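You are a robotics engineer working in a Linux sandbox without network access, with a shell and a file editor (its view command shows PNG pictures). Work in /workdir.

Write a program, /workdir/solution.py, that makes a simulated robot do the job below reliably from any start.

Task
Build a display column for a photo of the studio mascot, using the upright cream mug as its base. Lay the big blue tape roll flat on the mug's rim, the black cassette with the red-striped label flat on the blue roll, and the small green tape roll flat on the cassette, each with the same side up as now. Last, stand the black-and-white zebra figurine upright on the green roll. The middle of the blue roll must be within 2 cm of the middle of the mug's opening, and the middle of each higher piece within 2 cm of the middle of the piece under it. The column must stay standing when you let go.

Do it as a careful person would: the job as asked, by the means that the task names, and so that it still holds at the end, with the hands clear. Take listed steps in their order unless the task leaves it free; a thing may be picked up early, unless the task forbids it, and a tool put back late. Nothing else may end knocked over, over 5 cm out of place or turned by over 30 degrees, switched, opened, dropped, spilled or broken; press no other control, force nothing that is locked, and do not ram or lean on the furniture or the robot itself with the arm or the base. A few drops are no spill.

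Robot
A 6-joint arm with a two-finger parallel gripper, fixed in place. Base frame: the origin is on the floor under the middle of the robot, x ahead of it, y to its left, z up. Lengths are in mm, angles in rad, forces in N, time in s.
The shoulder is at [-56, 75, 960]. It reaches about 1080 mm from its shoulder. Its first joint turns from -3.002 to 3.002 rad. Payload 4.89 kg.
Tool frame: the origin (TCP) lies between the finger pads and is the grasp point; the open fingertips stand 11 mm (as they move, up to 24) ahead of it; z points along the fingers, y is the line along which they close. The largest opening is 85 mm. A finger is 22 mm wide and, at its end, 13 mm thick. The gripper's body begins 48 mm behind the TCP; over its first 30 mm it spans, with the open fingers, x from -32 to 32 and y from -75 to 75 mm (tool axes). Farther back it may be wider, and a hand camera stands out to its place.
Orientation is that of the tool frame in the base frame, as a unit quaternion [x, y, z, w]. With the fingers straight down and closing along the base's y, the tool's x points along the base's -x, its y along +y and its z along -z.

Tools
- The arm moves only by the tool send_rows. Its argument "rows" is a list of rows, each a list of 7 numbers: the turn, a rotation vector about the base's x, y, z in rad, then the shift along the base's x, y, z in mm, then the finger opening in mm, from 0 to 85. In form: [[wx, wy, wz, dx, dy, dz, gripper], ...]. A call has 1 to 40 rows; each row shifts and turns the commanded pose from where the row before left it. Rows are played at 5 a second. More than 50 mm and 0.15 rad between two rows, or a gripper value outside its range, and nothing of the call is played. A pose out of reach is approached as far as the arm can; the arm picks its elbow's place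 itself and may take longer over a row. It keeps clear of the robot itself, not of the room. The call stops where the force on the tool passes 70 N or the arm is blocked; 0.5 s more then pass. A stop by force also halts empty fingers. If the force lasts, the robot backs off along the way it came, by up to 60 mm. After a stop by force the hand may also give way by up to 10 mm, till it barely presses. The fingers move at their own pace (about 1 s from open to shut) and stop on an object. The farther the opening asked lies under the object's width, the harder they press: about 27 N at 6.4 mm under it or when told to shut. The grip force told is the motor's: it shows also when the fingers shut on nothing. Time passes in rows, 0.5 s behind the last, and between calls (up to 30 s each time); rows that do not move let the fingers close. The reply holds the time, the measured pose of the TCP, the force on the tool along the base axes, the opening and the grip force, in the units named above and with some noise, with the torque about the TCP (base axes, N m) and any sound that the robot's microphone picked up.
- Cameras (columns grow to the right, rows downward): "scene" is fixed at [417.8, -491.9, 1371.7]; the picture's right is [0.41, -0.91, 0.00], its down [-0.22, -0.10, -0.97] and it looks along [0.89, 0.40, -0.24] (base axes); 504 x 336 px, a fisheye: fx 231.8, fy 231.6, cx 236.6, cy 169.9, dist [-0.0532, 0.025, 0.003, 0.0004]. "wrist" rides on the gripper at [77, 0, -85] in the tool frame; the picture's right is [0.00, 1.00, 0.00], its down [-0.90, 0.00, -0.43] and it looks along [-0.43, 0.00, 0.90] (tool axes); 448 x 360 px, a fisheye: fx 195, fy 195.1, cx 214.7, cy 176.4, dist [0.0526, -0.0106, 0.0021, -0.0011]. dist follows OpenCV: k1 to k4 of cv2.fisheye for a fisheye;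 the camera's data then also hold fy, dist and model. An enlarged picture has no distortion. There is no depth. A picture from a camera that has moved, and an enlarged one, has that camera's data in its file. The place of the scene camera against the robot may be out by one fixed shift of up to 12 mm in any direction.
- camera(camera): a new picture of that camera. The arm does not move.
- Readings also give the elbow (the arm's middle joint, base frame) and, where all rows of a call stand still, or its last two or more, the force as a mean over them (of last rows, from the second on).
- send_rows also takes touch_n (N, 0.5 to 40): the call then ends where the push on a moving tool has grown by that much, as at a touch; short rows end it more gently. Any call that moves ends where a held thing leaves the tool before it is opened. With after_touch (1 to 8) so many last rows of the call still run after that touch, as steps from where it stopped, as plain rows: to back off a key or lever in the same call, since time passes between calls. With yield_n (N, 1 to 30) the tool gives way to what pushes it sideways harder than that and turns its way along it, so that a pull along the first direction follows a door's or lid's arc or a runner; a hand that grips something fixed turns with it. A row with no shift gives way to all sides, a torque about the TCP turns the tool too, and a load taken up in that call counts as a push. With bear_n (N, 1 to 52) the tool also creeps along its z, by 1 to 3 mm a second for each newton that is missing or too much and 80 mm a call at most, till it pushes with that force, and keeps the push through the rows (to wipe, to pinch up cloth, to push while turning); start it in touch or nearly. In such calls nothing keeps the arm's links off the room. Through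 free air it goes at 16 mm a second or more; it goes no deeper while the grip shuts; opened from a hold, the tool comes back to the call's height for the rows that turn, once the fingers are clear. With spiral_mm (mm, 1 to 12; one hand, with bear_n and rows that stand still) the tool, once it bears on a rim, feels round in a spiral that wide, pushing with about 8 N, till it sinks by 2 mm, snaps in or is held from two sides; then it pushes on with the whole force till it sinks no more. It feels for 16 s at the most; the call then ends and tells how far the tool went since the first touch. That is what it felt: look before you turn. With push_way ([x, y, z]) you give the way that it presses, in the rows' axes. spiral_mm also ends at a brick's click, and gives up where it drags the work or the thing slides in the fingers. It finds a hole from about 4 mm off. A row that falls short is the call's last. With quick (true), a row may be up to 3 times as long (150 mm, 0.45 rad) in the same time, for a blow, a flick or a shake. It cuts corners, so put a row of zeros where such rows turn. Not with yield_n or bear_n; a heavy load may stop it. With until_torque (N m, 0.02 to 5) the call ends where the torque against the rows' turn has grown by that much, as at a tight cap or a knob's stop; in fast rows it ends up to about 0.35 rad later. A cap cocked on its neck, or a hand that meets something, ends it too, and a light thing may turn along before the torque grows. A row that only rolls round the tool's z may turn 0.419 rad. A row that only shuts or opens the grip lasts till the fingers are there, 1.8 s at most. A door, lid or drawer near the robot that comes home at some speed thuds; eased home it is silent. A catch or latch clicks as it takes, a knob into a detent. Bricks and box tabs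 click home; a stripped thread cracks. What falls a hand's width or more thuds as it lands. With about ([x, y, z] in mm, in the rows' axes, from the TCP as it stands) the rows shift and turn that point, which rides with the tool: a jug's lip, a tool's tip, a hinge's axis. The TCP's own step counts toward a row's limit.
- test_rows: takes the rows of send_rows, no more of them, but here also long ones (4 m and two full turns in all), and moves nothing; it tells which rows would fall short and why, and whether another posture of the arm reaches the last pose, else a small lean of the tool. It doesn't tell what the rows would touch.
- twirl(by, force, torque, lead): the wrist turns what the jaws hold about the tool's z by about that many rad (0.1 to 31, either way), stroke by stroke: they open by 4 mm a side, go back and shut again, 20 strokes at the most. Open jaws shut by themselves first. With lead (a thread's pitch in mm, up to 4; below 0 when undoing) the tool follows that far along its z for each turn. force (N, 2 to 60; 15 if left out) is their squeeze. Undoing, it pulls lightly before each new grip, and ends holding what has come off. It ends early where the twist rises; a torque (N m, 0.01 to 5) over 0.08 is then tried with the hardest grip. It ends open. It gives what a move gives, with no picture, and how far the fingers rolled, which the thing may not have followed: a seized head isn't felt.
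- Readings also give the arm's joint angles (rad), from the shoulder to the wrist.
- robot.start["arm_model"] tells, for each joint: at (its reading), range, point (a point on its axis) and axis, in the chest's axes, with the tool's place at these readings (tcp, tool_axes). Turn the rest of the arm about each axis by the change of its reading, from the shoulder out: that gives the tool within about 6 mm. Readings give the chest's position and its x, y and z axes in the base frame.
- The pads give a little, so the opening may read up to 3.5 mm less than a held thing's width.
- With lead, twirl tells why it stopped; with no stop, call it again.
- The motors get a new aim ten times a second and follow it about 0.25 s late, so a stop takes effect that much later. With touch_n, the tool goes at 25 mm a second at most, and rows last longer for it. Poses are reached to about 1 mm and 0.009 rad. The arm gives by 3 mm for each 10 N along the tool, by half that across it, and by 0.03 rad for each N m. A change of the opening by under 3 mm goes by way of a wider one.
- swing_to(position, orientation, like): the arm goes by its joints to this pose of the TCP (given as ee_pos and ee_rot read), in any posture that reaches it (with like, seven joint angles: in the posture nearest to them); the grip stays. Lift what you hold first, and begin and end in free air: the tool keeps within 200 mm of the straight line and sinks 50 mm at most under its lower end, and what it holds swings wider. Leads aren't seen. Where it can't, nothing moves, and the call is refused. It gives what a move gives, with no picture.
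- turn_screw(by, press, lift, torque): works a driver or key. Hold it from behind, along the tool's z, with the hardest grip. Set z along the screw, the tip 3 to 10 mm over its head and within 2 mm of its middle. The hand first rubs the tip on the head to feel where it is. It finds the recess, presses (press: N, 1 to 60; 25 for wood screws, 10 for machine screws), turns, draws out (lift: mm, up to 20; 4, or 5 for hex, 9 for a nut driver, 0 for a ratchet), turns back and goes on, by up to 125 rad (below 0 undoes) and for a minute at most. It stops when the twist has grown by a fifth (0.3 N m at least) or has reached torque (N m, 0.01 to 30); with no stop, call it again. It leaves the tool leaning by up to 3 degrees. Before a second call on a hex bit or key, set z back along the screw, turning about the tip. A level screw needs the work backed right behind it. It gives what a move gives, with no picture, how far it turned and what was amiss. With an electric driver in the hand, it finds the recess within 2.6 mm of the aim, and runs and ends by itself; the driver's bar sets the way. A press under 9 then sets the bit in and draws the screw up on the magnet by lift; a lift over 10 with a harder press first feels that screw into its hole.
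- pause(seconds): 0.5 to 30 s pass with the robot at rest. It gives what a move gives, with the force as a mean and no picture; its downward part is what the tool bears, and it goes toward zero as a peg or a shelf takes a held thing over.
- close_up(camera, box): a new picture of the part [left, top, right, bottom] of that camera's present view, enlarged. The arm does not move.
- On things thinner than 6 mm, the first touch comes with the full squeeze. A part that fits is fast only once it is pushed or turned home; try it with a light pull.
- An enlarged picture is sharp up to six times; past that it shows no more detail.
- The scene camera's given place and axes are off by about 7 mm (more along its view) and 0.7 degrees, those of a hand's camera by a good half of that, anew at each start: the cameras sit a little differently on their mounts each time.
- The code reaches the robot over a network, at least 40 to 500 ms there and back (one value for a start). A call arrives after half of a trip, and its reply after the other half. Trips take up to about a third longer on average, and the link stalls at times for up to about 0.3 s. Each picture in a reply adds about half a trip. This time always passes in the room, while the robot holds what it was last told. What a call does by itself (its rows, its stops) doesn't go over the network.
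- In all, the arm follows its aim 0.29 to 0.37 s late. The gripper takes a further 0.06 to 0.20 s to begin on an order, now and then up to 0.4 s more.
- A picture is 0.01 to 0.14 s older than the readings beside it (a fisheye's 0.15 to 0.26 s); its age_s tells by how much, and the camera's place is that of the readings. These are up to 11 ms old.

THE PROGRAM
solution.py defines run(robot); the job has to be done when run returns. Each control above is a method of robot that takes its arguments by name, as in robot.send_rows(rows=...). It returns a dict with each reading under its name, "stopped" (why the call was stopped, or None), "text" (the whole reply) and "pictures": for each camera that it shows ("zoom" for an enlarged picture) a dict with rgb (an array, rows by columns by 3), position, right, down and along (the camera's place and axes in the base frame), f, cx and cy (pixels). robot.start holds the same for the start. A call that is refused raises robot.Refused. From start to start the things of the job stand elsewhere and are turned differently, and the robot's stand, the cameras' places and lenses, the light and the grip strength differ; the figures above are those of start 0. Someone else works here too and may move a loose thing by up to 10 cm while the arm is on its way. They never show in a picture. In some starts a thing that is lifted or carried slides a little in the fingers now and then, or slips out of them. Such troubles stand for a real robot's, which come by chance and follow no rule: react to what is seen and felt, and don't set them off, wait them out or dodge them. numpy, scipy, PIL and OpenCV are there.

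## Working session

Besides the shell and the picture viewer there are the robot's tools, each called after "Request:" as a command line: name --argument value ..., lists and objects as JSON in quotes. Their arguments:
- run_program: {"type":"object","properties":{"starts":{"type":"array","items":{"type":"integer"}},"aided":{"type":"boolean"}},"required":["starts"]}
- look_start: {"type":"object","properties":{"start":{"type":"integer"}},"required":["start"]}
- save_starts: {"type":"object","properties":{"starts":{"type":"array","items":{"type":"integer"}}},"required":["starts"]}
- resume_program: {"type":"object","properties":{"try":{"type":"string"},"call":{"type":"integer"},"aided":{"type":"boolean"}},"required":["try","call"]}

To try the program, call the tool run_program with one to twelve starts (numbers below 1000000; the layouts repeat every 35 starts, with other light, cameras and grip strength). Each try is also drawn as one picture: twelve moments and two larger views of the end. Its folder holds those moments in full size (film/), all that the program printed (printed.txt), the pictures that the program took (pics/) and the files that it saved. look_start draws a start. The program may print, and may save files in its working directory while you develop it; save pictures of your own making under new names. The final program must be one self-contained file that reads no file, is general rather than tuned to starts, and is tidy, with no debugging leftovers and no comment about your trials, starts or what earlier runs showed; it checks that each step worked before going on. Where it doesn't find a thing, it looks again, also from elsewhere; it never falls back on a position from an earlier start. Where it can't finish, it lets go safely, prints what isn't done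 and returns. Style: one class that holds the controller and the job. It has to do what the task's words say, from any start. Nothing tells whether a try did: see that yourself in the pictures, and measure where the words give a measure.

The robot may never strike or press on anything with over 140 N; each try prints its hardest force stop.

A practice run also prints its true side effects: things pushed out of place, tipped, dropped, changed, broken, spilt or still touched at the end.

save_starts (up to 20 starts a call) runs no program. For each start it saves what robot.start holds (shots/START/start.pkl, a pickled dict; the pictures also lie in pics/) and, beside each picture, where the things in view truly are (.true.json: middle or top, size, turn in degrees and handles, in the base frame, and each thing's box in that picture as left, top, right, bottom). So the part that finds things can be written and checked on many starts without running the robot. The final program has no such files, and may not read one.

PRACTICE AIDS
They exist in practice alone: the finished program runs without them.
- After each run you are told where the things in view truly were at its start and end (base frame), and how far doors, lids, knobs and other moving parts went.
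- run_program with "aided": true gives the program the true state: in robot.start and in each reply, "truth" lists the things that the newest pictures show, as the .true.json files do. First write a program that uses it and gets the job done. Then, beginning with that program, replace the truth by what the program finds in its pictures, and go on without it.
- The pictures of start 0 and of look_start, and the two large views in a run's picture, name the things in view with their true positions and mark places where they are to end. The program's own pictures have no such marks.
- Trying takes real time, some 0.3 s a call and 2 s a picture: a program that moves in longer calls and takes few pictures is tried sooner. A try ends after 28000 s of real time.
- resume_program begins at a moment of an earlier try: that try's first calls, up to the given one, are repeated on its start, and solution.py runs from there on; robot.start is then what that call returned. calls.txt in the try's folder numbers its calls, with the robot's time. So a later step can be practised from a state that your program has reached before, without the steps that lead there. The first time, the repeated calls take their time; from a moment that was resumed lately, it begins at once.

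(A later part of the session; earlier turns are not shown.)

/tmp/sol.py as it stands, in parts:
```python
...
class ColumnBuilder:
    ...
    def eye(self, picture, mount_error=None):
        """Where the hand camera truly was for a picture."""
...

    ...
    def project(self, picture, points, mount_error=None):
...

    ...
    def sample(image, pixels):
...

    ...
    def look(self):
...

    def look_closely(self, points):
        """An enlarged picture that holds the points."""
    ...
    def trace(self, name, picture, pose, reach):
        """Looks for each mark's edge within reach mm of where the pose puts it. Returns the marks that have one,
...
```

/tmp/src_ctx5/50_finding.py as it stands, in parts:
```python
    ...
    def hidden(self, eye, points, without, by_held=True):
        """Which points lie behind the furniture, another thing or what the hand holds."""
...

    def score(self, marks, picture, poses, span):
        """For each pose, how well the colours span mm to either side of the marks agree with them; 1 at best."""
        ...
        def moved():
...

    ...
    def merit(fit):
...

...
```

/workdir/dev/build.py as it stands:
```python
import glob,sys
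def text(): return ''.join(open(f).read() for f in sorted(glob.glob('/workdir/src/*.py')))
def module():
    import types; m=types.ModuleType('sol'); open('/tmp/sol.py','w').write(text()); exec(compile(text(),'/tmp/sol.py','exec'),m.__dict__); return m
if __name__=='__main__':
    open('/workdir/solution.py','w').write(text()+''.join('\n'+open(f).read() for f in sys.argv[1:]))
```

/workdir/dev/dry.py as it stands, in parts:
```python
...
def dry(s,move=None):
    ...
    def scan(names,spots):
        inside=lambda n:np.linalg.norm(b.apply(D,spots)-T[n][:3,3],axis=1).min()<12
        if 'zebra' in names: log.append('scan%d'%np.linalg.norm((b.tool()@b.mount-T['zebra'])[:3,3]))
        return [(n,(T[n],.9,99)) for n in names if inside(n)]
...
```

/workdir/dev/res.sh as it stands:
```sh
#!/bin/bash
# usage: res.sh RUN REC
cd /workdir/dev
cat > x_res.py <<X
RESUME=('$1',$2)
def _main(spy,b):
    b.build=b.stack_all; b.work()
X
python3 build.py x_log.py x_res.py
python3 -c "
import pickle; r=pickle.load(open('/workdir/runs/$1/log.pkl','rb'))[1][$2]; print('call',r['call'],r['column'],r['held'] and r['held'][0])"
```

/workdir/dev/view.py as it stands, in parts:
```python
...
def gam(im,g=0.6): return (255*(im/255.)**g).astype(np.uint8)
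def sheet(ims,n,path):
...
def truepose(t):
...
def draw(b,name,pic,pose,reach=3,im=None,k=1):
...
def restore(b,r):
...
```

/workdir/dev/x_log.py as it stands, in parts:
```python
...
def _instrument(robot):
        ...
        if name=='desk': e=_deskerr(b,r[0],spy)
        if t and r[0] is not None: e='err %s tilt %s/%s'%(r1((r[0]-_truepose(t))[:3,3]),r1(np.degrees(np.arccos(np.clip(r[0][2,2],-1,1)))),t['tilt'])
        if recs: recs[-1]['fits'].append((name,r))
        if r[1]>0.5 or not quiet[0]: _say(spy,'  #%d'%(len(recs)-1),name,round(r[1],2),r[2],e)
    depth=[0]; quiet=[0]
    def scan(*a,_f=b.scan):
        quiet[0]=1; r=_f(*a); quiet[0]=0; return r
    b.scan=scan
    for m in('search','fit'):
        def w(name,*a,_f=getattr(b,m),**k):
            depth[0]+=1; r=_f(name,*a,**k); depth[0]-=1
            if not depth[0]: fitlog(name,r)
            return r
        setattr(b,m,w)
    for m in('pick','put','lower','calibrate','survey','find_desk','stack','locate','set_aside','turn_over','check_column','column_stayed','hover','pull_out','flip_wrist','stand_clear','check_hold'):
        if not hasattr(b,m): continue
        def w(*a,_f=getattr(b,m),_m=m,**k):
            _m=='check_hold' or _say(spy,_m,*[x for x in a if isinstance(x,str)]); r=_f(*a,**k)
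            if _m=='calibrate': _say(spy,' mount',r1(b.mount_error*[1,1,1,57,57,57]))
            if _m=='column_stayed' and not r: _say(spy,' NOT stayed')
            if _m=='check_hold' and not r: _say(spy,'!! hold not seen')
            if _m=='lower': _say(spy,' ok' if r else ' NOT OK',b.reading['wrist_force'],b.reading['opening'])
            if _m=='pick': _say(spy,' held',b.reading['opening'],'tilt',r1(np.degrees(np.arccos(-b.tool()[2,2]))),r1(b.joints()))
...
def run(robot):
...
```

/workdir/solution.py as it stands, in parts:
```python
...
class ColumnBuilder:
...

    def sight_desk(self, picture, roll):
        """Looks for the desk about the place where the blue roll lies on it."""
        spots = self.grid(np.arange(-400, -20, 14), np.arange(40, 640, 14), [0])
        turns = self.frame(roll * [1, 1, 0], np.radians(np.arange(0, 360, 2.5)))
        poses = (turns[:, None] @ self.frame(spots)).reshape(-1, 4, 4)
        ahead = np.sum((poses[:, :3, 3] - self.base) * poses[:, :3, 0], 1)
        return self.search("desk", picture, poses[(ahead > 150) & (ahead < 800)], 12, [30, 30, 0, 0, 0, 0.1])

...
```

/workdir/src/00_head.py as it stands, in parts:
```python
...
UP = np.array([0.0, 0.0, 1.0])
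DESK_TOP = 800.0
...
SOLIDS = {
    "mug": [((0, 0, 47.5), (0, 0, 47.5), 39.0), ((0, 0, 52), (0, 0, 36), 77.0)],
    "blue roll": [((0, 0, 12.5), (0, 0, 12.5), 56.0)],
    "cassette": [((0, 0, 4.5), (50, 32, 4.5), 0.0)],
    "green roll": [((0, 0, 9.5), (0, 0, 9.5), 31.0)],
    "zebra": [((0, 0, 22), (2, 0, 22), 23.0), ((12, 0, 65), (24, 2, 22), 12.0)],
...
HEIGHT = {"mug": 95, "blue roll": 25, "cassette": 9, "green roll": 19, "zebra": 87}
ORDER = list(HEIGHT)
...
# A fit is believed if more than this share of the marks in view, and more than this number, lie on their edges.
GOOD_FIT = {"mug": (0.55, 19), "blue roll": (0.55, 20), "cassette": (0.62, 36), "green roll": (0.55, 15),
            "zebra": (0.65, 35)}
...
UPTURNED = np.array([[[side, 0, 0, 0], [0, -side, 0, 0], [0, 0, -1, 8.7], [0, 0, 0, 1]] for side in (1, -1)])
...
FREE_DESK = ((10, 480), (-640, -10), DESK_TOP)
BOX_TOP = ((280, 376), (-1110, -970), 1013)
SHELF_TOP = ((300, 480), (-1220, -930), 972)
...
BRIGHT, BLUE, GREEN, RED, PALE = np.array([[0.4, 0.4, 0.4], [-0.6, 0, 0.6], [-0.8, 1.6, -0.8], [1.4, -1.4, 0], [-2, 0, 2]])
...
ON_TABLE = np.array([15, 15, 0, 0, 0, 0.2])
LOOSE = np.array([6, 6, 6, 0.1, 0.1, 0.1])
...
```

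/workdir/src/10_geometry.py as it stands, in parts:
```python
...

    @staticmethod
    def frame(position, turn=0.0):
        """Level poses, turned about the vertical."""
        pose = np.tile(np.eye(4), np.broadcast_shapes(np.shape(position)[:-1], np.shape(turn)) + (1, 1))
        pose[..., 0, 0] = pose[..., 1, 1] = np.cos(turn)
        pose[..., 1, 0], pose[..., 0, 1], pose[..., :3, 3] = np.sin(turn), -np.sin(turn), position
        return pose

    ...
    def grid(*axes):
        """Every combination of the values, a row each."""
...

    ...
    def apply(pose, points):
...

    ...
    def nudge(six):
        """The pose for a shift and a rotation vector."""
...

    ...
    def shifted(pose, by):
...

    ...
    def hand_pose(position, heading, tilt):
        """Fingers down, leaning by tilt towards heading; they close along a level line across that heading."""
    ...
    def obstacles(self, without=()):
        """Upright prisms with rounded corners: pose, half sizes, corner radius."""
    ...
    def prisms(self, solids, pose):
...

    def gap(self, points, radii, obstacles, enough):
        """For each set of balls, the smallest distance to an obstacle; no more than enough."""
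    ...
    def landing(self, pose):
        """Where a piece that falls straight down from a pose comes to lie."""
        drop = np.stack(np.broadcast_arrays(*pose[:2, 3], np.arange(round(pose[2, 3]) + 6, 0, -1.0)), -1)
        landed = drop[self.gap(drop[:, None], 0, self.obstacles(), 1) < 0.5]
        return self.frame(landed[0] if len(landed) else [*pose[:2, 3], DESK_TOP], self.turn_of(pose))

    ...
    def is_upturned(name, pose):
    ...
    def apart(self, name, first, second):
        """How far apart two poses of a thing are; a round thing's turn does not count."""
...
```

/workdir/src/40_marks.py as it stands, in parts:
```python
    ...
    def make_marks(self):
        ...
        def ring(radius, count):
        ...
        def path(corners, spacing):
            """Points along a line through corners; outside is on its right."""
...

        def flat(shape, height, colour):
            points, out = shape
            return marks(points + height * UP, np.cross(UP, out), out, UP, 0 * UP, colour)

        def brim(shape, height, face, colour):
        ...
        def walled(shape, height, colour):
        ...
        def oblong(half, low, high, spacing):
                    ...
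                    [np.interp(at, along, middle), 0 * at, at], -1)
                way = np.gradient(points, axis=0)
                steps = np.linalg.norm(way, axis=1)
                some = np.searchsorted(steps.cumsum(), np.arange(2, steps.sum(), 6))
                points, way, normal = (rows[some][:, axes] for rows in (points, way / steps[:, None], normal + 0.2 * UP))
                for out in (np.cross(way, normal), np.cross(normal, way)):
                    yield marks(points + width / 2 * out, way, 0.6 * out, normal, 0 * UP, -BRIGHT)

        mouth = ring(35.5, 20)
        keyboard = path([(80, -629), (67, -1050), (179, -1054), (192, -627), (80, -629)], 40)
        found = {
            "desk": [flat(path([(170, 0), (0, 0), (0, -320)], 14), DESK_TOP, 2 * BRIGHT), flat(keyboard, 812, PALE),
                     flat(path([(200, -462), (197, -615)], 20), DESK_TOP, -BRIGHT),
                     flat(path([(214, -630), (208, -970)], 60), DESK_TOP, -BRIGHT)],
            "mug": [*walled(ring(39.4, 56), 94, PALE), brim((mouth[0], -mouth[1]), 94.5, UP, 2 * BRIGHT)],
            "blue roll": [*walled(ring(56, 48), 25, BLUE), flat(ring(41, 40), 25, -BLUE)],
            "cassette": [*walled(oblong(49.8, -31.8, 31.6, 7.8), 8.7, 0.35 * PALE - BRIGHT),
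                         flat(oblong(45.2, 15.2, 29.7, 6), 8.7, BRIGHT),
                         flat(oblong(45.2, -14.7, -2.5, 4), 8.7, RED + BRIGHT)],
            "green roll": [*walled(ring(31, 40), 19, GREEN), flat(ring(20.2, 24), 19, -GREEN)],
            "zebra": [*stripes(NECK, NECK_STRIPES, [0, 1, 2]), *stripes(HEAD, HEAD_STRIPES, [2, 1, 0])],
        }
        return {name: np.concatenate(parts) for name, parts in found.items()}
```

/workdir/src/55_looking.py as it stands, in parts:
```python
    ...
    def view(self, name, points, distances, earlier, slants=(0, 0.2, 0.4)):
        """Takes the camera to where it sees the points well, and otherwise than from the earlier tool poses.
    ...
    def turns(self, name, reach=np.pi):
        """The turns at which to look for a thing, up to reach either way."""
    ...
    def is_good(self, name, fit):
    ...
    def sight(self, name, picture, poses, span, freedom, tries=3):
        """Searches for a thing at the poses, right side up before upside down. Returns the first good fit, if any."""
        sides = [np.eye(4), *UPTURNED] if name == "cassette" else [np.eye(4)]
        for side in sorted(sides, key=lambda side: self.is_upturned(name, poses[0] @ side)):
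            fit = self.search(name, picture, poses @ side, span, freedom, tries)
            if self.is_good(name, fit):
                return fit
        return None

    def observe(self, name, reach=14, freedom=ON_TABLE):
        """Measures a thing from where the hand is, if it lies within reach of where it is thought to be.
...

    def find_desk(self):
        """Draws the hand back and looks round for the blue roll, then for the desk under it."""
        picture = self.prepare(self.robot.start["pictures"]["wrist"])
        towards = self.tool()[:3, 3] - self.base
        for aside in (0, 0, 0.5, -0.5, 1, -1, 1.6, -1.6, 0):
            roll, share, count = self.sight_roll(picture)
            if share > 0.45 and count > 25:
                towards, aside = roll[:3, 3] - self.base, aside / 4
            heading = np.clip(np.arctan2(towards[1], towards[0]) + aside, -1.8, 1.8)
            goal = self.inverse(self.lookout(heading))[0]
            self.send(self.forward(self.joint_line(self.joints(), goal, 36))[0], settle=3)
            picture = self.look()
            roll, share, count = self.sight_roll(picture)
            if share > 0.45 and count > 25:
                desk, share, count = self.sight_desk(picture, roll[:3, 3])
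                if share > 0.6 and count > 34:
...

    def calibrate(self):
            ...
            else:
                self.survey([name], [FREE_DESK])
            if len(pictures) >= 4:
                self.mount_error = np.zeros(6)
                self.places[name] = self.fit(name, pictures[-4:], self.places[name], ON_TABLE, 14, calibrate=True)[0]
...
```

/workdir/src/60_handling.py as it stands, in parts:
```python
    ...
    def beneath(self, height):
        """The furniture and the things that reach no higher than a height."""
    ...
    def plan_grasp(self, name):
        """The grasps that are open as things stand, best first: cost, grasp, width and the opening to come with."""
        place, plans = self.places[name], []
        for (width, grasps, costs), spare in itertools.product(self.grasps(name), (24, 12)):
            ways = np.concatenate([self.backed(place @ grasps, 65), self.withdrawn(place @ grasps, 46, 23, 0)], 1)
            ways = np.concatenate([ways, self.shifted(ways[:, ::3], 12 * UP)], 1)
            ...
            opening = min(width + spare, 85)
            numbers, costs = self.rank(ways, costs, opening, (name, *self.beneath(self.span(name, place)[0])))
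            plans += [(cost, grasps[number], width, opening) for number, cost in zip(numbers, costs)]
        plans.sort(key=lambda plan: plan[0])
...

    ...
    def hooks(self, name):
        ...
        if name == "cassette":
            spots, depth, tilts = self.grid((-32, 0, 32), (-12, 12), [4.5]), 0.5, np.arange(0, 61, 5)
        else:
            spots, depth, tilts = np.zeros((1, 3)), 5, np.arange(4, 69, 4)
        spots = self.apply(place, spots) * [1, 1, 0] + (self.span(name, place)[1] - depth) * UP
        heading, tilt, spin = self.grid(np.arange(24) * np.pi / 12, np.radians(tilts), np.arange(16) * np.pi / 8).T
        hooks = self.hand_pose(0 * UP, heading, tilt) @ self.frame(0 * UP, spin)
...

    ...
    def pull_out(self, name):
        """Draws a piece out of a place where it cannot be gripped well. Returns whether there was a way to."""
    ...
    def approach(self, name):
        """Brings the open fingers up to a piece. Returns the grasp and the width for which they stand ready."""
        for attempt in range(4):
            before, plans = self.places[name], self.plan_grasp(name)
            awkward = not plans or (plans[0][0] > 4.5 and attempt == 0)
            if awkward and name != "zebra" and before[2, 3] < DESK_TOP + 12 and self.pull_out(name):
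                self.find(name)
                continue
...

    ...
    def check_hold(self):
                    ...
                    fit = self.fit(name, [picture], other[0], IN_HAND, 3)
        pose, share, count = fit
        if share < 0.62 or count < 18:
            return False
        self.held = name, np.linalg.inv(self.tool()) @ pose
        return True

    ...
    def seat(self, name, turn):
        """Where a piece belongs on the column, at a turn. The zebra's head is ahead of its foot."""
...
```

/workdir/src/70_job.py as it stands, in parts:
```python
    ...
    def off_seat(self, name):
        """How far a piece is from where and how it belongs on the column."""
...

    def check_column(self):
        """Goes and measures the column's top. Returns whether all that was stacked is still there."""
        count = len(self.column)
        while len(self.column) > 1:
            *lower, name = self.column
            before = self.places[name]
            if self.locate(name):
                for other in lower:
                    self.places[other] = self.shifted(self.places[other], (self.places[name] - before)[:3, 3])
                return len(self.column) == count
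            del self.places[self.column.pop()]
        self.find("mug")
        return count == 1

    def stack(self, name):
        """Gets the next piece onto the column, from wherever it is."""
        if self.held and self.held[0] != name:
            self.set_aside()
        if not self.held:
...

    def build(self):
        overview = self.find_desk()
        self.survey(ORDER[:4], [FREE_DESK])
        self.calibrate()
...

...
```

```bash
cd /workdir/dev; cat > /tmp/e8.py <<'E'
import sys; sys.path.insert(0,'/tmp'); from ed import sub
f='55_looking.py'
old=open('/workdir/src/'+f).read()
a=old.index('    def scan('); b=old.index('    def find_desk')
new='''    def spots(self, area):
        """A close grid of points on an area of the furniture, but for where other furniture stands."""
        xs, ys, height = area
        spots = self.apply(self.desk, self.grid(np.arange(*xs, 4), np.arange(*ys, 4), [height]))
        return spots[self.gap((spots + 25 * UP)[:, None], 0, self.obstacles(ORDER), 20) > 15]

    def scan(self, names, spots):
        """Looks for things at all the spots from where the hand is, a patch at a time.
        Returns the names and the good fits, best first."""
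        found, local = [], self.apply(np.linalg.inv(self.desk), spots)
        patches = np.unique((local - local.min(0) + 1) // 240, axis=0, return_inverse=True)[1].ravel()
        for patch in range(patches.max() + 1):
            some = local[patches == patch]
            corners = self.apply(self.desk, self.grid(*zip(some.min(0) - [45, 45, 0], some.max(0) + [45, 45, 90])))
            picture = self.look_closely(corners)
            for name in names:
                poses = self.desk @ self.frame(some[:, None], self.turns(name)).reshape(-1, 4, 4)
                found.append((name, self.sight(name, picture, poses, 3, ON_TABLE, tries=2)))
        return sorted([item for item in found if item[1]], key=lambda item: -self.merit(item[1]))

    def survey(self, names, areas):
        """Yields the names and fits of the things seen to rest on the areas, from one side after another."""
        earlier = []
        for area in areas * 3:
            spots = self.spots(area)
            if self.view(names[0], spots[::97], (380, 460, 650), earlier, (0.2, 0.35)):
                yield from self.scan(names, spots)

    def covered(self, spots):
        """For each spot on the desk: 1 if something paler than the wood is seen on it, -1 if not, 0 if it is hidden."""
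        picture = self.look()
        image = np.dstack([np.log(picture["colour"]) @ np.float32(PALE), picture["clear"]])
        pale, clear = self.sample(image, self.project(picture, spots[:, None] + 5 * UP))[:, 0].T
        seen = (clear > 0.99) & ~self.hidden(self.eye(picture)[:3, 3], spots + 5 * UP, ["desk"])
        return seen * np.sign(pale - np.median(pale[seen] if seen.any() else 0) - 0.55)

    def rummage(self, name):
        """Goes to whatever else lies on the desk, and yields the fits of a piece that has fallen there askew."""
        spots, earlier, votes = self.spots(FREE_DESK), [], []
        for _ in range(4):
            self.view(name, spots[::97], (380, 460), earlier, (0.2, 0.35))
            votes.append(self.covered(spots))
        spots = spots[(np.min(votes, 0) == 0) & (np.max(votes, 0) == 1) | (np.sum(votes, 0) > 1)]
        for _ in range(3):
            distances = np.linalg.norm(spots[:, None] - spots[::7], axis=-1)
            if np.sum(distances < 50, 0).max(initial=0) < 20:
                return
            distances = distances[:, np.sum(distances < 50, 0).argmax()]
            heap, spots, pictures, earlier = spots[distances < 50], spots[distances > 80], [], []
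            for _ in range(3):
                self.view(name, heap + 15 * UP, (220, 270, 340), earlier)
                pictures.append(self.look_closely(heap.mean(0) + self.grid((-75, 75), (-75, 75), (0, 50))))
            fit = self.sight_askew(name, pictures, heap)
            if fit[1] > 0.55 and fit[2] > 40:
                yield name, fit

    def locate(self, name, views=3):
        """Goes where a thing is well seen and measures it; looks farther afield if it has been moved."""
        earlier = []
        for _ in range(views):
            self.view(name, self.apply(self.places[name], self.outline(name, levels=(1,))), (170, 210, 260, 340), earlier)
            if self.observe(name):
                return True
            if self.observe(name, 130):
                return self.locate(name, views - 1)
        return False

    def guesses(self, name):
        """Yields places where a thing may be, the likeliest first. Each is made when the one before was wrong."""
        if name in self.places:
            yield self.places[name]
        areas = [BOX_TOP, BOX_TOP, SHELF_TOP, FREE_DESK] if name == "zebra" else [FREE_DESK]
        yield from (fit[0] for _, fit in self.survey([name], areas))
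        if name != "mug":
            yield from (fit[0] for _, fit in self.rummage(name))
            yield self.seat(name, 0)

    def find(self, name):
        """Measures a thing where it was last seen, or else searches for it."""
        for self.places[name] in self.guesses(name):
            if self.locate(name):
                return
            del self.places[name]
        raise LookupError(f"the {name} was not found")

    def find_things(self):
        """Notes where the things on the desk are, so that the hand keeps clear of them."""
        missing = ORDER[:4]
        for name, (pose, share, _) in self.survey(missing, [FREE_DESK]):
            taken = any(np.linalg.norm((pose - other)[:3, 3]) < 45 for other in self.places.values())
            if name in missing and (share > 0.8 or not taken):
                self.places[name] = pose
                missing.remove(name)
            if not missing:
                return
        if ORDER[0] in missing or ORDER[1] in missing:
            raise RuntimeError(f"the {missing[0]} was not found")

'''
open('/workdir/src/'+f,'w').write(old[:a]+new+old[b:])
sub(f,'raise LookupError(f"the {name} was not found")','raise RuntimeError(f"the {name} was not found")')
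sub(f,'''            else:
                self.survey([name], [FREE_DESK])
''','''            else:
                self.places.clear()
                self.find_things()
''')
sub(f,'''        pose, share, count = fit
        least_share, least_count = (0.75, 20) if self.is_upturned(name, pose) else GOOD_FIT[name]
        return share > least_share and count > least_count
''','''        pose, share, count = fit
        least_share, least_count = GOOD_FIT[name]
        return share > least_share and count > least_count / (1 + self.is_upturned(name, pose))
''')
sub('00_head.py','"cassette": (0.62, 36)','"cassette": (0.67, 38)')
sub('40_marks.py','0.35 * PALE - BRIGHT','0.45 * PALE - 0.9 * BRIGHT')
sub('50_finding.py','''    def sight_desk(''','''    def sight_askew(self, name, pictures, spots):
        """Looks in pictures from several sides for a piece that leans in any way over some spots on the desk.
        It starts from random poses and breeds the best of them."""
        count, outline = 70000, self.outline(name)[::3]
        heading, turn, lean = self.random.uniform(0, 1, (3, count))
        sides = [np.eye(4), UPTURNED[0]] if name == "cassette" else [np.eye(4)]
        poses = self.hand_pose(self.random.choice(spots, count), 7 * heading, np.pi - 1.6 * lean ** 1.5)
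        poses = poses @ self.frame(0 * UP, 7 * turn) @ self.random.choice(sides, count)
        poses = self.shifted(poses, self.random.normal(0, 8, (count, 3)) - poses[:, :3, :3] @ outline.mean(0))
        for span in (6, 5, 4, 3, 2):
            poses = self.shifted(poses, (DESK_TOP - self.apply(poses, outline)[..., 2].min(1))[:, None] * UP)
            marks = self.marks[name][::3 if len(poses) == count else 1]
            best = poses[sum(self.score(marks, picture, poses, span) for picture in pictures).argsort()[-200:]]
            poses = best.repeat(20, 0) @ self.nudge(self.random.normal(0, span * LOOSE / [14, 14, 14, 7, 7, 7], (4000, 6)))
        return max((self.fit(name, pictures, pose, LOOSE) for pose in best[-3:]), key=self.merit)

    def sight_desk(''')
sub('10_geometry.py','self.gap(drop[:, None], 0, self.obstacles(), 1) < 0.5]','self.gap(drop[:, None], 0, solids, 1) < 0.5]')
sub('10_geometry.py','''        landed = drop[''','''        solids = self.obstacles(["mug"]) + self.prisms(SOLIDS["mug"][:1], self.places["mug"])
        landed = drop[''')
sub('70_job.py','self.survey(ORDER[:4], [FREE_DESK])','self.find_things()')
f='70_job.py'
old=open('/workdir/src/'+f).read()
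a=old.index('    def check_column('); b=old.index('    def stack(')
new='''    def check_column(self):
        """Goes and measures the column, from its top down to the first piece that has not moved, and strikes off
        the pieces that are out of place. Returns whether all that was stacked is still there."""
        stacked = self.column[1:]
        for name in reversed(stacked):
            before = self.places[name]
            if not self.locate(name):
                del self.places[name]
            elif self.apart(name, before, self.places[name]) < 3:
                break
            elif name == stacked[0]:
                self.places["mug"] = self.shifted(self.places["mug"], (self.places[name] - before)[:3, 3] * [1, 1, 0])
        self.column[1:] = itertools.takewhile(lambda name: name in self.places and self.off_seat(name) < 14, stacked)
        if len(self.column) == 1:
            self.find("mug")
        return self.column[1:] == stacked

'''
open('/workdir/src/'+f,'w').write(old[:a]+new+old[b:])
f='60_handling.py'
sub(f,'''            spots, depth, tilts = self.grid((-32, 0, 32), (-12, 12), [4.5]), 0.5, np.arange(0, 61, 5)
        else:
            spots, depth, tilts = np.zeros((1, 3)), 5, np.arange(4, 69, 4)
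        spots = self.apply(place, spots) * [1, 1, 0] + (self.span(name, place)[1] - depth) * UP
''','''            spots, depth, tilts = self.grid((-32, 0, 32), (-12, 12), [4.4]), 0, np.arange(0, 61, 5)
        else:
            spots, depth, tilts = np.array([[0, 0, HEIGHT[name] / 2]]), 5, np.arange(4, 69, 4)
        spots = self.apply(place, spots) + (HEIGHT[name] / 2 / max(abs(place[2, 2]), 0.5) - depth) * UP
''')
sub(f,'''            awkward = not plans or (plans[0][0] > 4.5 and attempt == 0)
            if awkward and name != "zebra" and before[2, 3] < DESK_TOP + 12 and self.pull_out(name):
''','''            awkward = not plans or (attempt < 2 and (plans[0][0] > 4.5 or 0.6 < abs(before[2, 2]) < 0.99))
            if awkward and name != "zebra" and self.span(name, before)[0] < DESK_TOP + 8 and self.pull_out(name):
''')
sub(f,'for attempt in range(4):\n            before, plans','for attempt in range(5):\n            before, plans')
sub(f,'''(name, *self.beneath(self.span(name, place)[0])))
''','''(name, *under))
''')
sub(f,'''        place, plans = self.places[name], []
''','''        place, plans = self.places[name], []
        under = self.beneath(self.span(name, place)[0]) if abs(place[2, 2]) > 0.99 else []
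''')
E
python3 /tmp/e8.py; sed -i "s/'calibrate','survey','find_desk'/'calibrate','survey','rummage','find_desk'/; s/for m in('search','fit'):/for m in('search','fit','sight_askew'):/" x_log.py
sed -i "s/inside=lambda n:np.linalg.norm(b.apply(D,spots)-T\[n\]\[:3,3\],axis=1).min()<12/inside=lambda n:np.linalg.norm(spots-T[n][:3,3],axis=1).min()<12/" dry.py
timeout 500 python3 /tmp/d1.py 0 | cut -c1-400 &
cat > /tmp/h7.py <<'E'
import sys; sys.path.insert(0,'/workdir/dev')
from view import *; import build,time
S=build.module(); np.set_printoptions(suppress=True,precision=1); UP=S.UP
b,recs=run('025_start7',S)
for ks in ((2,4,6),(4,6,8),(10,16,21),(11,18,22),(2,15,19)):
    ps=[restore(b,recs[k]) for k in ks]; b.places.pop('cassette',None); c=np.array(recs[2]['truth']['cassette']['centre'],float)
    spots=b.grid(np.arange(-28,28,4),np.arange(-28,28,4),[0])+[c[0]+10,c[1]-10,800]
    t=time.time(); f=b.sight_askew('cassette',ps,spots); print(ks,round(f[1],2),f[2],b.apply(f[0],[0,0,4.35])-c,round(np.degrees(np.arccos(f[0][2,2]))),'%.1fs'%(time.time()-t),[round(b.fit('cassette',[p],f[0],S.ON_TABLE)[1],2) for p in ps])
E
python3 /tmp/h7.py; wait
```

```text
(2, 4, 6) 0.7 57 [ 6.4 13.4 25.5] 134 5.8s [np.float64(0.7), np.float64(0.83), np.float64(0.76)]
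(4, 6, 8) 0.69 66 [36.4 -0.4 33. ] 124 5.4s [np.float64(0.69), np.float64(0.7), np.float64(0.76)]
(10, 16, 21) 0.61 58 [ 0.4 -1.5 -0.5] 163 4.2s [np.float64(0.59), np.float64(0.67), np.float64(0.85)]
(11, 18, 22) 0.64 55 [-0.9 -0.8 -0.3] 162 4.3s [np.float64(0.57), np.float64(0.78), np.float64(0.84)]
(2, 15, 19) 0.65 59 [-0.5 -0.4  0.9] 163 5.4s [np.float64(0.68), np.float64(0.66), np.float64(0.78)]
7 | blue t0 | pull | pull | cass t140 | turn | t40 | gree t0 | scan401 | zebr t65 w44 h-65 d12 | The column stands. | sim268 cpu66
21 | blue t0 | NOROUTE | pull | cass t146 | turn | t34 | pull | gree t0 | scan400 | zebr t72 w44 h-120 d5 | The column stands. | sim305 cpu52
22 | blue t0 | pull | cass t0 | pull | gree t0 | scan483 | Stopped: the zebra is out of the arm's reach, 1369 mm from t | sim240 cpu37
0 | blue t0 | cass t146 | turn | t34 | pull | gree t0 | scan397 | zebr t65 w44 h-65 d12 | The column stands. | sim281 cpu40
```

```bash
cd /workdir/dev; cat > /tmp/h8.py <<'E'
import sys; sys.path.insert(0,'/workdir/dev')
from view import *; import build,time
S=build.module(); np.set_printoptions(suppress=True,precision=1); UP=S.UP
b,recs=run('025_start7',S)
ps=[restore(b,recs[k]) for k in (11,18,22)]; b.places.pop('cassette',None); c=np.array(recs[2]['truth']['cassette']['centre'],float)
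spots=b.grid(np.arange(-28,28,4),np.arange(-28,28,4),[0])+[c[0]+10,c[1]-10,800]
f=b.sight_askew('cassette',ps,spots); ims=[]
for k in (2,4,6,11,18,19):
    p=restore(b,recs[k]); b.places.pop('cassette',None); im=draw(b,'cassette',p,f[0],2,k=3); u=(b.project(p,c)*3).astype(int); u=np.clip(u,200,448*3-200); ims.append(gam(im[u[1]-200:u[1]+200,u[0]-200:u[0]+200],.7))
sheet(ims,3,'/tmp/o.png')
E
python3 /tmp/h8.py
```

```text
(no output)
```

View /tmp/o.png

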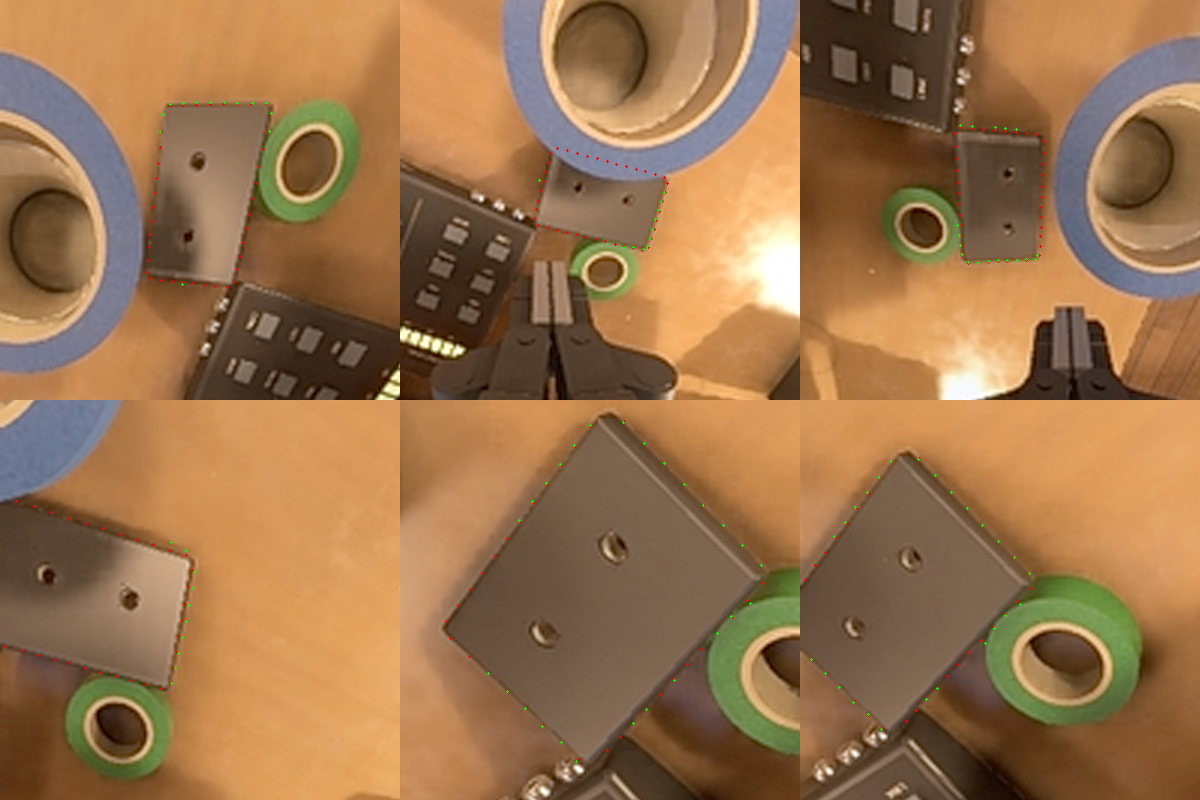

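```bash
cd /workdir/dev; cat > /tmp/e9.py <<'E'
import sys; sys.path.insert(0,'/tmp'); from ed import sub
sub('55_looking.py','''        least_share, least_count = GOOD_FIT[name]
        return share > least_share and count > least_count / (1 + self.is_upturned(name, pose))
''','''        least_share, least_count = GOOD_FIT[name]
        return (share > least_share - 0.15 * self.is_askew(pose)
                and count > least_count / (1 + self.is_upturned(name, pose)))
''')
sub('10_geometry.py','''    @staticmethod
    def is_upturned(''','''    @staticmethod
    def is_askew(pose):
        return abs(pose[2, 2]) < 0.993

    @staticmethod
    def is_upturned(''')
sub('60_handling.py','''self.beneath(self.span(name, place)[0]) if abs(place[2, 2]) > 0.99 else []''','''[] if self.is_askew(place) else self.beneath(self.span(name, place)[0])''')
sub('60_handling.py','''0.6 < abs(before[2, 2]) < 0.99''','''self.is_askew(before)''')
sub('55_looking.py','''            if fit[1] > 0.55 and fit[2] > 40:''','''            if self.is_good(name, fit):''')
E
python3 /tmp/e9.py; ./res.sh 024_start7 25
```

```text
call 62 ['mug', 'blue roll'] None
```

Request:
resume_program --try "024_start7" --call 62 --aided true

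```text
start 7: the program ran to its end; ended at 359 s after 92 calls; force stops 0; side effects: tape tipped; tape was dropped, not set down; picture: runs/026_start7/film.png
truly, at the start (base frame, mm): masking tape middle [788.0, -50.0, 812.0], turned -143.0 degrees; mug middle [654.0, -126.0, 847.0], turned 173.0 degrees; cassette middle [900.0, 39.0, 804.0], turned -135.0 degrees; insulating tape middle [836.0, -172.0, 809.0], turned -8.0 degrees; zebra figurine middle [437.0, -741.0, 1056.0], turned -157.0 degrees; controller phones knob middle [588.0, -472.0, 875.0], turned to 0.0 degrees (shut 0.0, open 270.0); controller volume knob middle [549.0, -507.0, 877.0], turned to 100.0 degrees (shut 0.0, open 270.0); space bar middle [482.0, -348.0, 807.0], slid to -0.0 (shut 0.0, open 2.0); alt key middle [532.0, -300.0, 807.0], slid to -0.0 (shut 0.0, open 2.0); wooden shim middle [799.0, -396.0, 973.0], turned -149.0 degrees; j key middle [488.0, -392.0, 810.0], slid to -0.0 (shut 0.0, open 2.0); shift key middle [572.0, -288.0, 809.0], slid to -0.0 (shut 0.0, open 2.0); k key middle [475.0, -405.0, 810.0], slid to -0.0 (shut 0.0, open 2.0); caps key middle [588.0, -298.0, 810.0], slid to -0.0 (shut 0.0, open 2.0); alt key middle [431.0, -396.0, 807.0], slid to -0.0 (shut 0.0, open 2.0); tab key middle [602.0, -309.0, 812.0], slid to -0.0 (shut 0.0, open 2.0)
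truly, at the end (base frame, mm): masking tape middle [672.0, -129.0, 907.0], turned -139.0 degrees; mug middle [654.0, -126.0, 847.0], turned 173.0 degrees; cassette middle [772.0, -157.0, 814.0], turned -125.0 degrees; insulating tape middle [837.0, -173.0, 809.0], turned -9.0 degrees; zebra figurine middle [437.0, -741.0, 1056.0], turned -157.0 degrees
truly, parts that move: controller phones knob turns from 0 (shut) to 270 (open) degrees: 0 at the start, 0 to 0 on the way, 0 at the end; controller volume knob turns from 0 (shut) to 270 (open) degrees: 100 at the start, 100 to 100 on the way, 100 at the end; space bar slides from 0 (shut) to 2 (open) mm: -0 at the start, -0 to -0 on the way, -0 at the end; alt key slides from 0 (shut) to 2 (open) mm: -0 at the start, -0 to -0 on the way, -0 at the end; j key slides from 0 (shut) to 2 (open) mm: -0 at the start, -0 to -0 on the way, -0 at the end; shift key slides from 0 (shut) to 2 (open) mm: -0 at the start, -0 to -0 on the way, -0 at the end; k key slides from 0 (shut) to 2 (open) mm: -0 at the start, -0 to -0 on the way, -0 at the end; caps key slides from 0 (shut) to 2 (open) mm: -0 at the start, -0 to -0 on the way, -0 at the end
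Stopped: the cassette was not found.
Not done: cassette, green roll, zebra not on the column.
```

```bash
cd /workdir/dev; cat > tr.sh <<'E'
#!/bin/bash
# usage: tr.sh TAG [tail]
cut -c1-125 /workdir/runs/$1*/trace.txt | sed -E 's/send_rows //; s/; the commanded pose is now the measured one//' | grep -vE '#[0-9]+ [a-z ]+ 0\.[0-4]' | uniq -f 2 | tail -${2:-40}
E
chmod +x tr.sh; cut -c1-100 ../runs/026_start7/trace.txt | grep -A12 rummage; grep -E 'cassette (0\.[6-9]|1.0)' ../runs/026_start7/trace.txt | cut -c1-90
```

```text
103 207 rummage cassette
117 246   #37 cassette 0.45 54 err [241.2, 335.1, 31.0] tilt 76.2/163
123 262   #40 cassette 0.65 73 err [4.8, -37.1, 48.0] tilt 83.6/163
123 262 locate cassette
125 268   #41 cassette 0.53 16 err [14.4, -43.2, 48.0] tilt 83.6/163
125 268   #41 cassette 0.53 16 err [21.6, -47.9, 49.0] tilt 96.4/163
125 268   #41 cassette 0.53 16 err [21.5, -48.1, 49.0] tilt 96.4/163
126 268   #42 cassette 0.39 15 err [-17.7, -108.0, -4.3] tilt 0.0/163
126 268   #42 cassette 0.43 15 err [7.0, 2.1, 4.4] tilt 180.0/163
126 268   #42 cassette 0.43 15 err [7.0, 2.1, 4.4] tilt 180.0/163
128 278   #43 cassette 0.82 31 err [10.2, -29.3, 48.0] tilt 83.6/163
128 278   #43 cassette 0.81 30 err [18.6, -32.1, 49.0] tilt 96.4/163
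128 278   #43 cassette 0.82 31 err [17.7, -33.7, 49.0] tilt 96.4/163
67 113   #2 cassette 0.68 27 err [-4.7, -97.7, 96.7] tilt 180.0/163
70 118   #4 cassette 0.65 22 err [-27.3, -190.8, 96.4] tilt 180.0/163
70 118   #4 cassette 0.93 14 err [-67.2, -228.8, 96.4] tilt 180.0/163
73 132   #6 cassette 1.0 17 err [-71.6, -220.8, 96.4] tilt 180.0/163
73 132   #6 cassette 0.94 16 err [-71.6, -220.9, 96.4] tilt 180.0/163
78 141   #10 cassette 1.0 11 err [90.7, -293.1, 8.7] tilt 180.0/163
78 141   #10 cassette 1.0 11 err [90.6, -292.9, 8.7] tilt 180.0/163
89 174   #19 cassette 0.66 21 err [5.8, -1.8, 8.7] tilt 180.0/163
89 174   #19 cassette 0.69 22 err [5.5, -1.8, 8.7] tilt 180.0/163
94 174   #24 cassette 0.67 2 err [361.8, 151.5, 0.0] tilt 0.0/163
97 187   #26 cassette 0.77 24 err [27.5, -126.9, -0.3] tilt 0.0/163
123 262   #40 cassette 0.65 73 err [4.8, -37.1, 48.0] tilt 83.6/163
128 278   #43 cassette 0.82 31 err [10.2, -29.3, 48.0] tilt 83.6/163
128 278   #43 cassette 0.81 30 err [18.6, -32.1, 49.0] tilt 96.4/163
128 278   #43 cassette 0.82 31 err [17.7, -33.7, 49.0] tilt 96.4/163
131 289   #45 cassette 0.67 20 err [15.6, -42.0, 48.0] tilt 83.6/163
131 289   #45 cassette 0.67 20 err [22.8, -46.8, 49.0] tilt 96.4/163
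131 289   #45 cassette 0.67 20 err [22.7, -47.0, 49.0] tilt 96.4/163
147 332   #55 cassette 0.66 21 err [-66.0, -92.2, 128.7] tilt 180.0/163
147 332   #55 cassette 0.72 23 err [-65.1, -93.3, 128.7] tilt 180.0/163
150 339   #57 cassette 0.67 16 err [-78.8, -210.4, 128.4] tilt 180.0/163
150 339   #57 cassette 0.67 16 err [-78.9, -210.6, 128.4] tilt 180.0/163
```

```bash
cd /workdir/dev; cat > /tmp/h9.py <<'E'
import sys; sys.path.insert(0,'/workdir/dev')
from view import *; import build,time
S=build.module(); np.set_printoptions(suppress=True,precision=1); UP=S.UP
b,recs=run('026_start7',S); votes=[]; ims=[]
for k in range(31,35):
    p=restore(b,recs[k]); b.look=lambda:p; spots=b.spots(S.FREE_DESK); votes.append(b.covered(spots))
L=((b.apply(np.linalg.inv(b.desk),spots)[:,:2]-[10,-640])/4).round().astype(int)
keep=(np.min(votes, 0) == 0) & (np.max(votes, 0) == 1) | (np.sum(votes, 0) > 1)
for v in votes+[keep*2.-1]:
    im=np.zeros((120,160,3),np.uint8); im[119-L[:,0],159-L[:,1]]=(v[:,None]*100+150).astype(np.uint8); ims.append(cv2.resize(im,(400,300),interpolation=0))
for k in (38,39,40):
    p=restore(b,recs[k]); ims.append(cv2.resize(draw(b,'cassette',p,recs[40]['fits'][-1][1][0],0),(300,300)))
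sheet(ims,4,'/tmp/o.png')
E
python3 /tmp/h9.py
```

```text
(no output)
```

View /tmp/o.png

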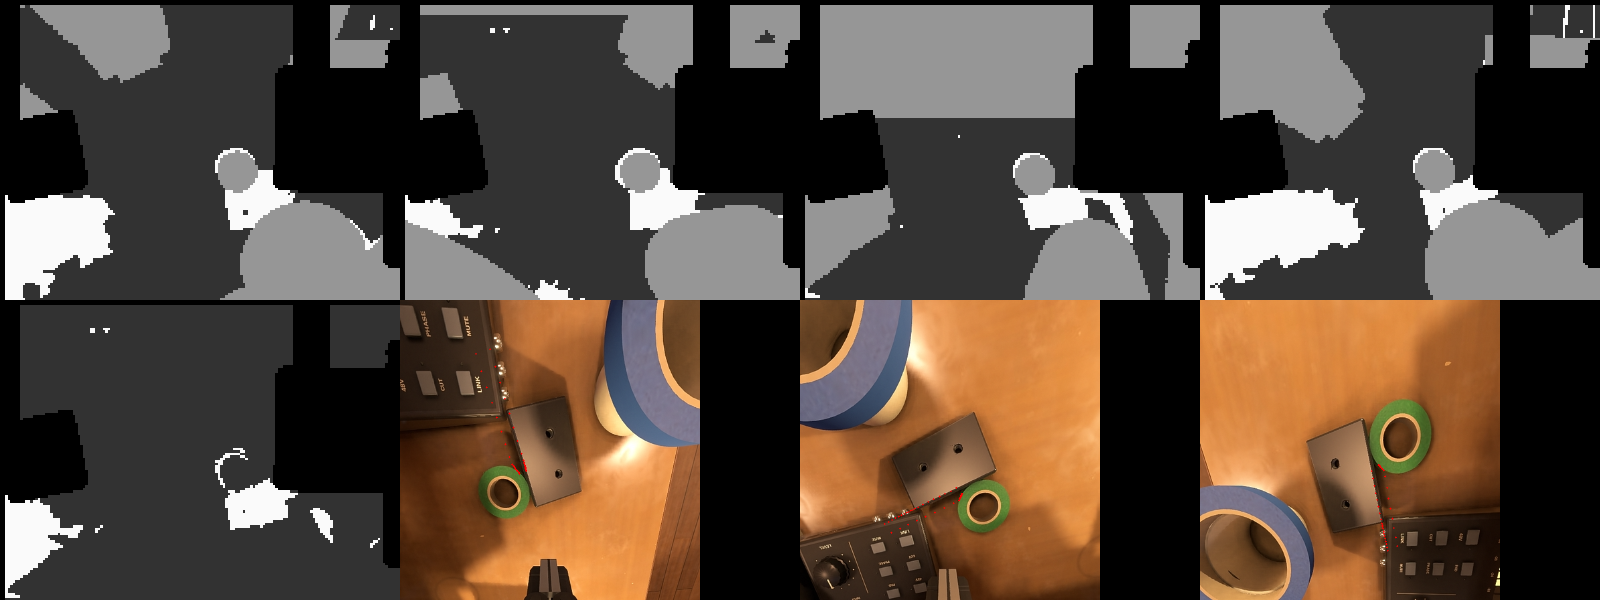

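```bash
cd /workdir/dev; cat > /tmp/e10.py <<'E'
import sys; sys.path.insert(0,'/tmp'); from ed import sub
sub('40_marks.py','''        def flat(shape, height, colour):
            points, out = shape
            return marks(points + height * UP, np.cross(UP, out), out, UP, 0 * UP, colour)
''','''        def flat(shape, height, colour, face=UP):
            points, out = shape
            return marks(points + height * UP, np.cross(UP, out), out, face, 0 * UP, colour)
''')
sub('40_marks.py','''                         flat(oblong(45.2, 15.2, 29.7, 6), 8.7, BRIGHT),
''','''                         flat(oblong(49.8, -31.8, 31.6, 6), 0, PALE, -UP),
                         flat(oblong(45.2, 15.2, 29.7, 6), 8.7, BRIGHT),
''')
sub('50_finding.py','''            best = poses[sum(self.score(marks, picture, poses, span) for picture in pictures).argsort()[-200:]]
''','''            astray = np.linalg.norm((self.apply(poses, [middle])[:, 0] - spots.mean(0))[:, :2], axis=1) / 60
            scores = np.mean([self.score(marks, picture, poses, span) for picture in pictures], 0) - astray ** 2
            best = poses[scores.argsort()[-200:]]
''')
sub('50_finding.py','count, outline = 70000, self.outline(name)[::3]','count, outline, middle = 50000, self.outline(name)[::3], HEIGHT[name] / 2 * UP')
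sub('50_finding.py','self.hand_pose(self.random.choice(spots, count), 7 * heading,','self.hand_pose(spots.mean(0), 7 * heading,')
sub('50_finding.py','self.random.normal(0, 8, (count, 3)) - poses[:, :3, :3] @ outline.mean(0)','self.random.normal(0, 12, (count, 3)) - poses[:, :3, :3] @ middle')
sub('55_looking.py','''        image = np.dstack([np.log(picture["colour"]) @ np.float32(PALE), picture["clear"]])
''','''        image = np.dstack([np.log(picture["colour"]) @ np.float32(PALE), picture["clear"] * (picture["rgb"].max(2) < 240)])
''')
E
python3 /tmp/e10.py; cat > /tmp/q5.py <<'E'
import sys; sys.path.insert(0,'/workdir/dev')
from view import *; import build
S=build.module(); np.set_printoptions(suppress=True,precision=2); UP=S.UP
b,recs=run('026_start7',S); c=np.array(recs[2]['truth']['cassette']['centre'],float)
for ks in ((38,39,40),(2,4,6),(41,43,45)):
    ps=[restore(b,recs[k]) for k in ks]; b.places.pop('cassette',None)
    f=b.sight_askew('cassette',ps,c[None]+[8,-6,0]); print(ks,round(f[1],2),f[2],b.apply(f[0],[0,0,4.35])-c,round(np.degrees(np.arccos(f[0][2,2]))))
    if ks[0]==38: L=f[0]
A={}
for tag in('024_start21','024_start7','026_start7'):
    b,recs=run(tag,S); M=b.marks['cassette'].copy(); edge=M[:,4].any(-1); face=M[:,3,2]<-.5; face&=~edge
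    for k,r in enumerate(recs):
        t=r['truth'].get('cassette')
        if not t or t['tilt']<150: continue
        p=restore(b,r); b.places.pop('cassette',None); P=L if t['tilt']<170 else truepose(t)@S.UPTURNED[0]
        for n,m,col in(('edge',edge,None),('face',face,S.PALE),('face.3',face,S.PALE-.4*S.BRIGHT),('both',edge|face,S.PALE)):
            X=M.copy()
            if col is not None: X[face,5]=col
            b.marks['cassette']=X[m]; g=b.fit('cassette',[p],P,S.ON_TABLE,3)
            if g[2]>.3*np.sum(m)/(1+(n in('edge','both'))): A.setdefault((tag,n),[]).append((g[1],np.linalg.norm((g[0]-P)[:3,3])))
for k,v in A.items(): print(k,len(v),np.percentile(np.array(v)[:,0],[5,25,50]),np.percentile(np.array(v)[:,1],[50,90]))
E
python3 /tmp/q5.py
```

```text
(38, 39, 40) 0.63 144 [ 0.28 -0.23 -3.26] 167
(2, 4, 6) 0.71 144 [ 0.99  0.32 -4.3 ] 163
(41, 43, 45) 0.69 131 [ 1.31 -0.72 -1.04] 165
('024_start21', 'edge') 28 [0.68 0.87 0.93] [1.51 2.5 ]
('024_start21', 'face') 28 [0.58 0.66 0.8 ] [1.64 3.3 ]
('024_start21', 'face.3') 28 [0.59 0.76 0.85] [2.38 3.49]
('024_start21', 'both') 28 [0.59 0.66 0.73] [1.14 1.95]
('024_start7', 'edge') 21 [0.79 1.   1.  ] [2.21 3.13]
('024_start7', 'face') 21 [0.79 0.85 0.93] [1.87 3.82]
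('024_start7', 'face.3') 21 [0.85 0.89 1.  ] [1.96 2.91]
('024_start7', 'both') 22 [0.69 0.8  0.88] [1.66 2.93]
('026_start7', 'edge') 37 [0.49 0.56 0.64] [1.04 2.97]
('026_start7', 'face') 49 [0.63 0.69 0.77] [1.63 2.16]
('026_start7', 'face.3') 44 [0.59 0.68 0.75] [1.16 2.47]
('026_start7', 'both') 49 [0.51 0.58 0.65] [1.24 2.08]
```

```bash
cd /workdir/dev; cat > /tmp/e11.py <<'E'
import sys; sys.path.insert(0,'/tmp'); from ed import sub
sub('40_marks.py','''        def flat(shape, height, colour, face=UP):
            points, out = shape
            return marks(points + height * UP, np.cross(UP, out), out, face, 0 * UP, colour)
''','''        def flat(shape, height, colour):
            points, out = shape
            return marks(points + height * UP, np.cross(UP, out), out, UP, 0 * UP, colour)
''')
sub('40_marks.py','''                         flat(oblong(49.8, -31.8, 31.6, 6), 0, PALE, -UP),
''','')
E
python3 /tmp/e11.py; cat > /tmp/q5.py <<'E'
import sys; sys.path.insert(0,'/workdir/dev')
from view import *; import build
S=build.module(); np.set_printoptions(suppress=True,precision=2); UP=S.UP
b,recs=run('026_start7',S); c=np.array(recs[2]['truth']['cassette']['centre'],float); M=b.marks['cassette']; edge=M[:,4].any(-1)
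for a,w in eval(sys.argv[1]):
  M[edge,5]=a*S.PALE-w*S.BRIGHT; print(a,w,end=': ')
  for ks in ((38,39,40),(2,4,6),(41,43,45)):
    ps=[restore(b,recs[k]) for k in ks]; b.places.pop('cassette',None)
    f=b.sight_askew('cassette',ps,c[None]+[8,-6,0]); print(round(f[1],2),f[2],b.apply(f[0],[0,0,4.35])-c,round(np.degrees(np.arccos(f[0][2,2]))),end=' | ')
  print()
E
python3 /tmp/q5.py "[(.45,.9),(.6,.7)]" > /tmp/o2.txt & python3 /tmp/q5.py "[(.8,.5),(1,.2)]"; wait; cat /tmp/o2.txt
```

```text
0.8 0.5: 0.87 86 [ 0.24 -0.53 -2.7 ] 164 | 0.76 68 [ 1.69 -0.22 -2.64] 165 | 0.75 61 [-0.15  0.21 -2.01] 161 | 
1 0.2: 0.85 84 [ 0.38 -0.69 -4.4 ] 165 | 0.72 65 [ 0.74  0.97 -2.07] 162 | 0.82 67 [ 0.61 -0.12 -1.65] 164 | 
0.45 0.9: 0.64 63 [ 2.95  1.36 15.87] 157 | 0.75 67 [ 0.39 -3.53  4.49] 162 | 0.74 60 [-0.12  0.1  -1.1 ] 162 | 
0.6 0.7: 0.78 77 [-0.1  -0.12 -1.27] 162 | 0.83 73 [ 3.01 -2.56 -1.09] 168 | 0.81 66 [-0.04  0.06 -1.6 ] 162 | 
```

```bash
cd /workdir/dev; cat > /tmp/e12.py <<'E'
import sys; sys.path.insert(0,'/tmp'); from ed import sub
sub('40_marks.py','''[*walled(oblong(49.8, -31.8, 31.6, 7.8), 8.7, 0.45 * PALE - 0.9 * BRIGHT),''','''[brim(shell, 8.7, UP, 0.35 * PALE - BRIGHT), brim(shell, 0, -UP, 0.65 * PALE - 0.75 * BRIGHT),''')
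sub('40_marks.py','''        mouth = ring(35.5, 20)
''','''        mouth, shell = ring(35.5, 20), oblong(49.8, -31.8, 31.6, 7.8)
''')
E
python3 /tmp/e12.py; ./res.sh 024_start7 25
```

```text
call 62 ['mug', 'blue roll'] None
```

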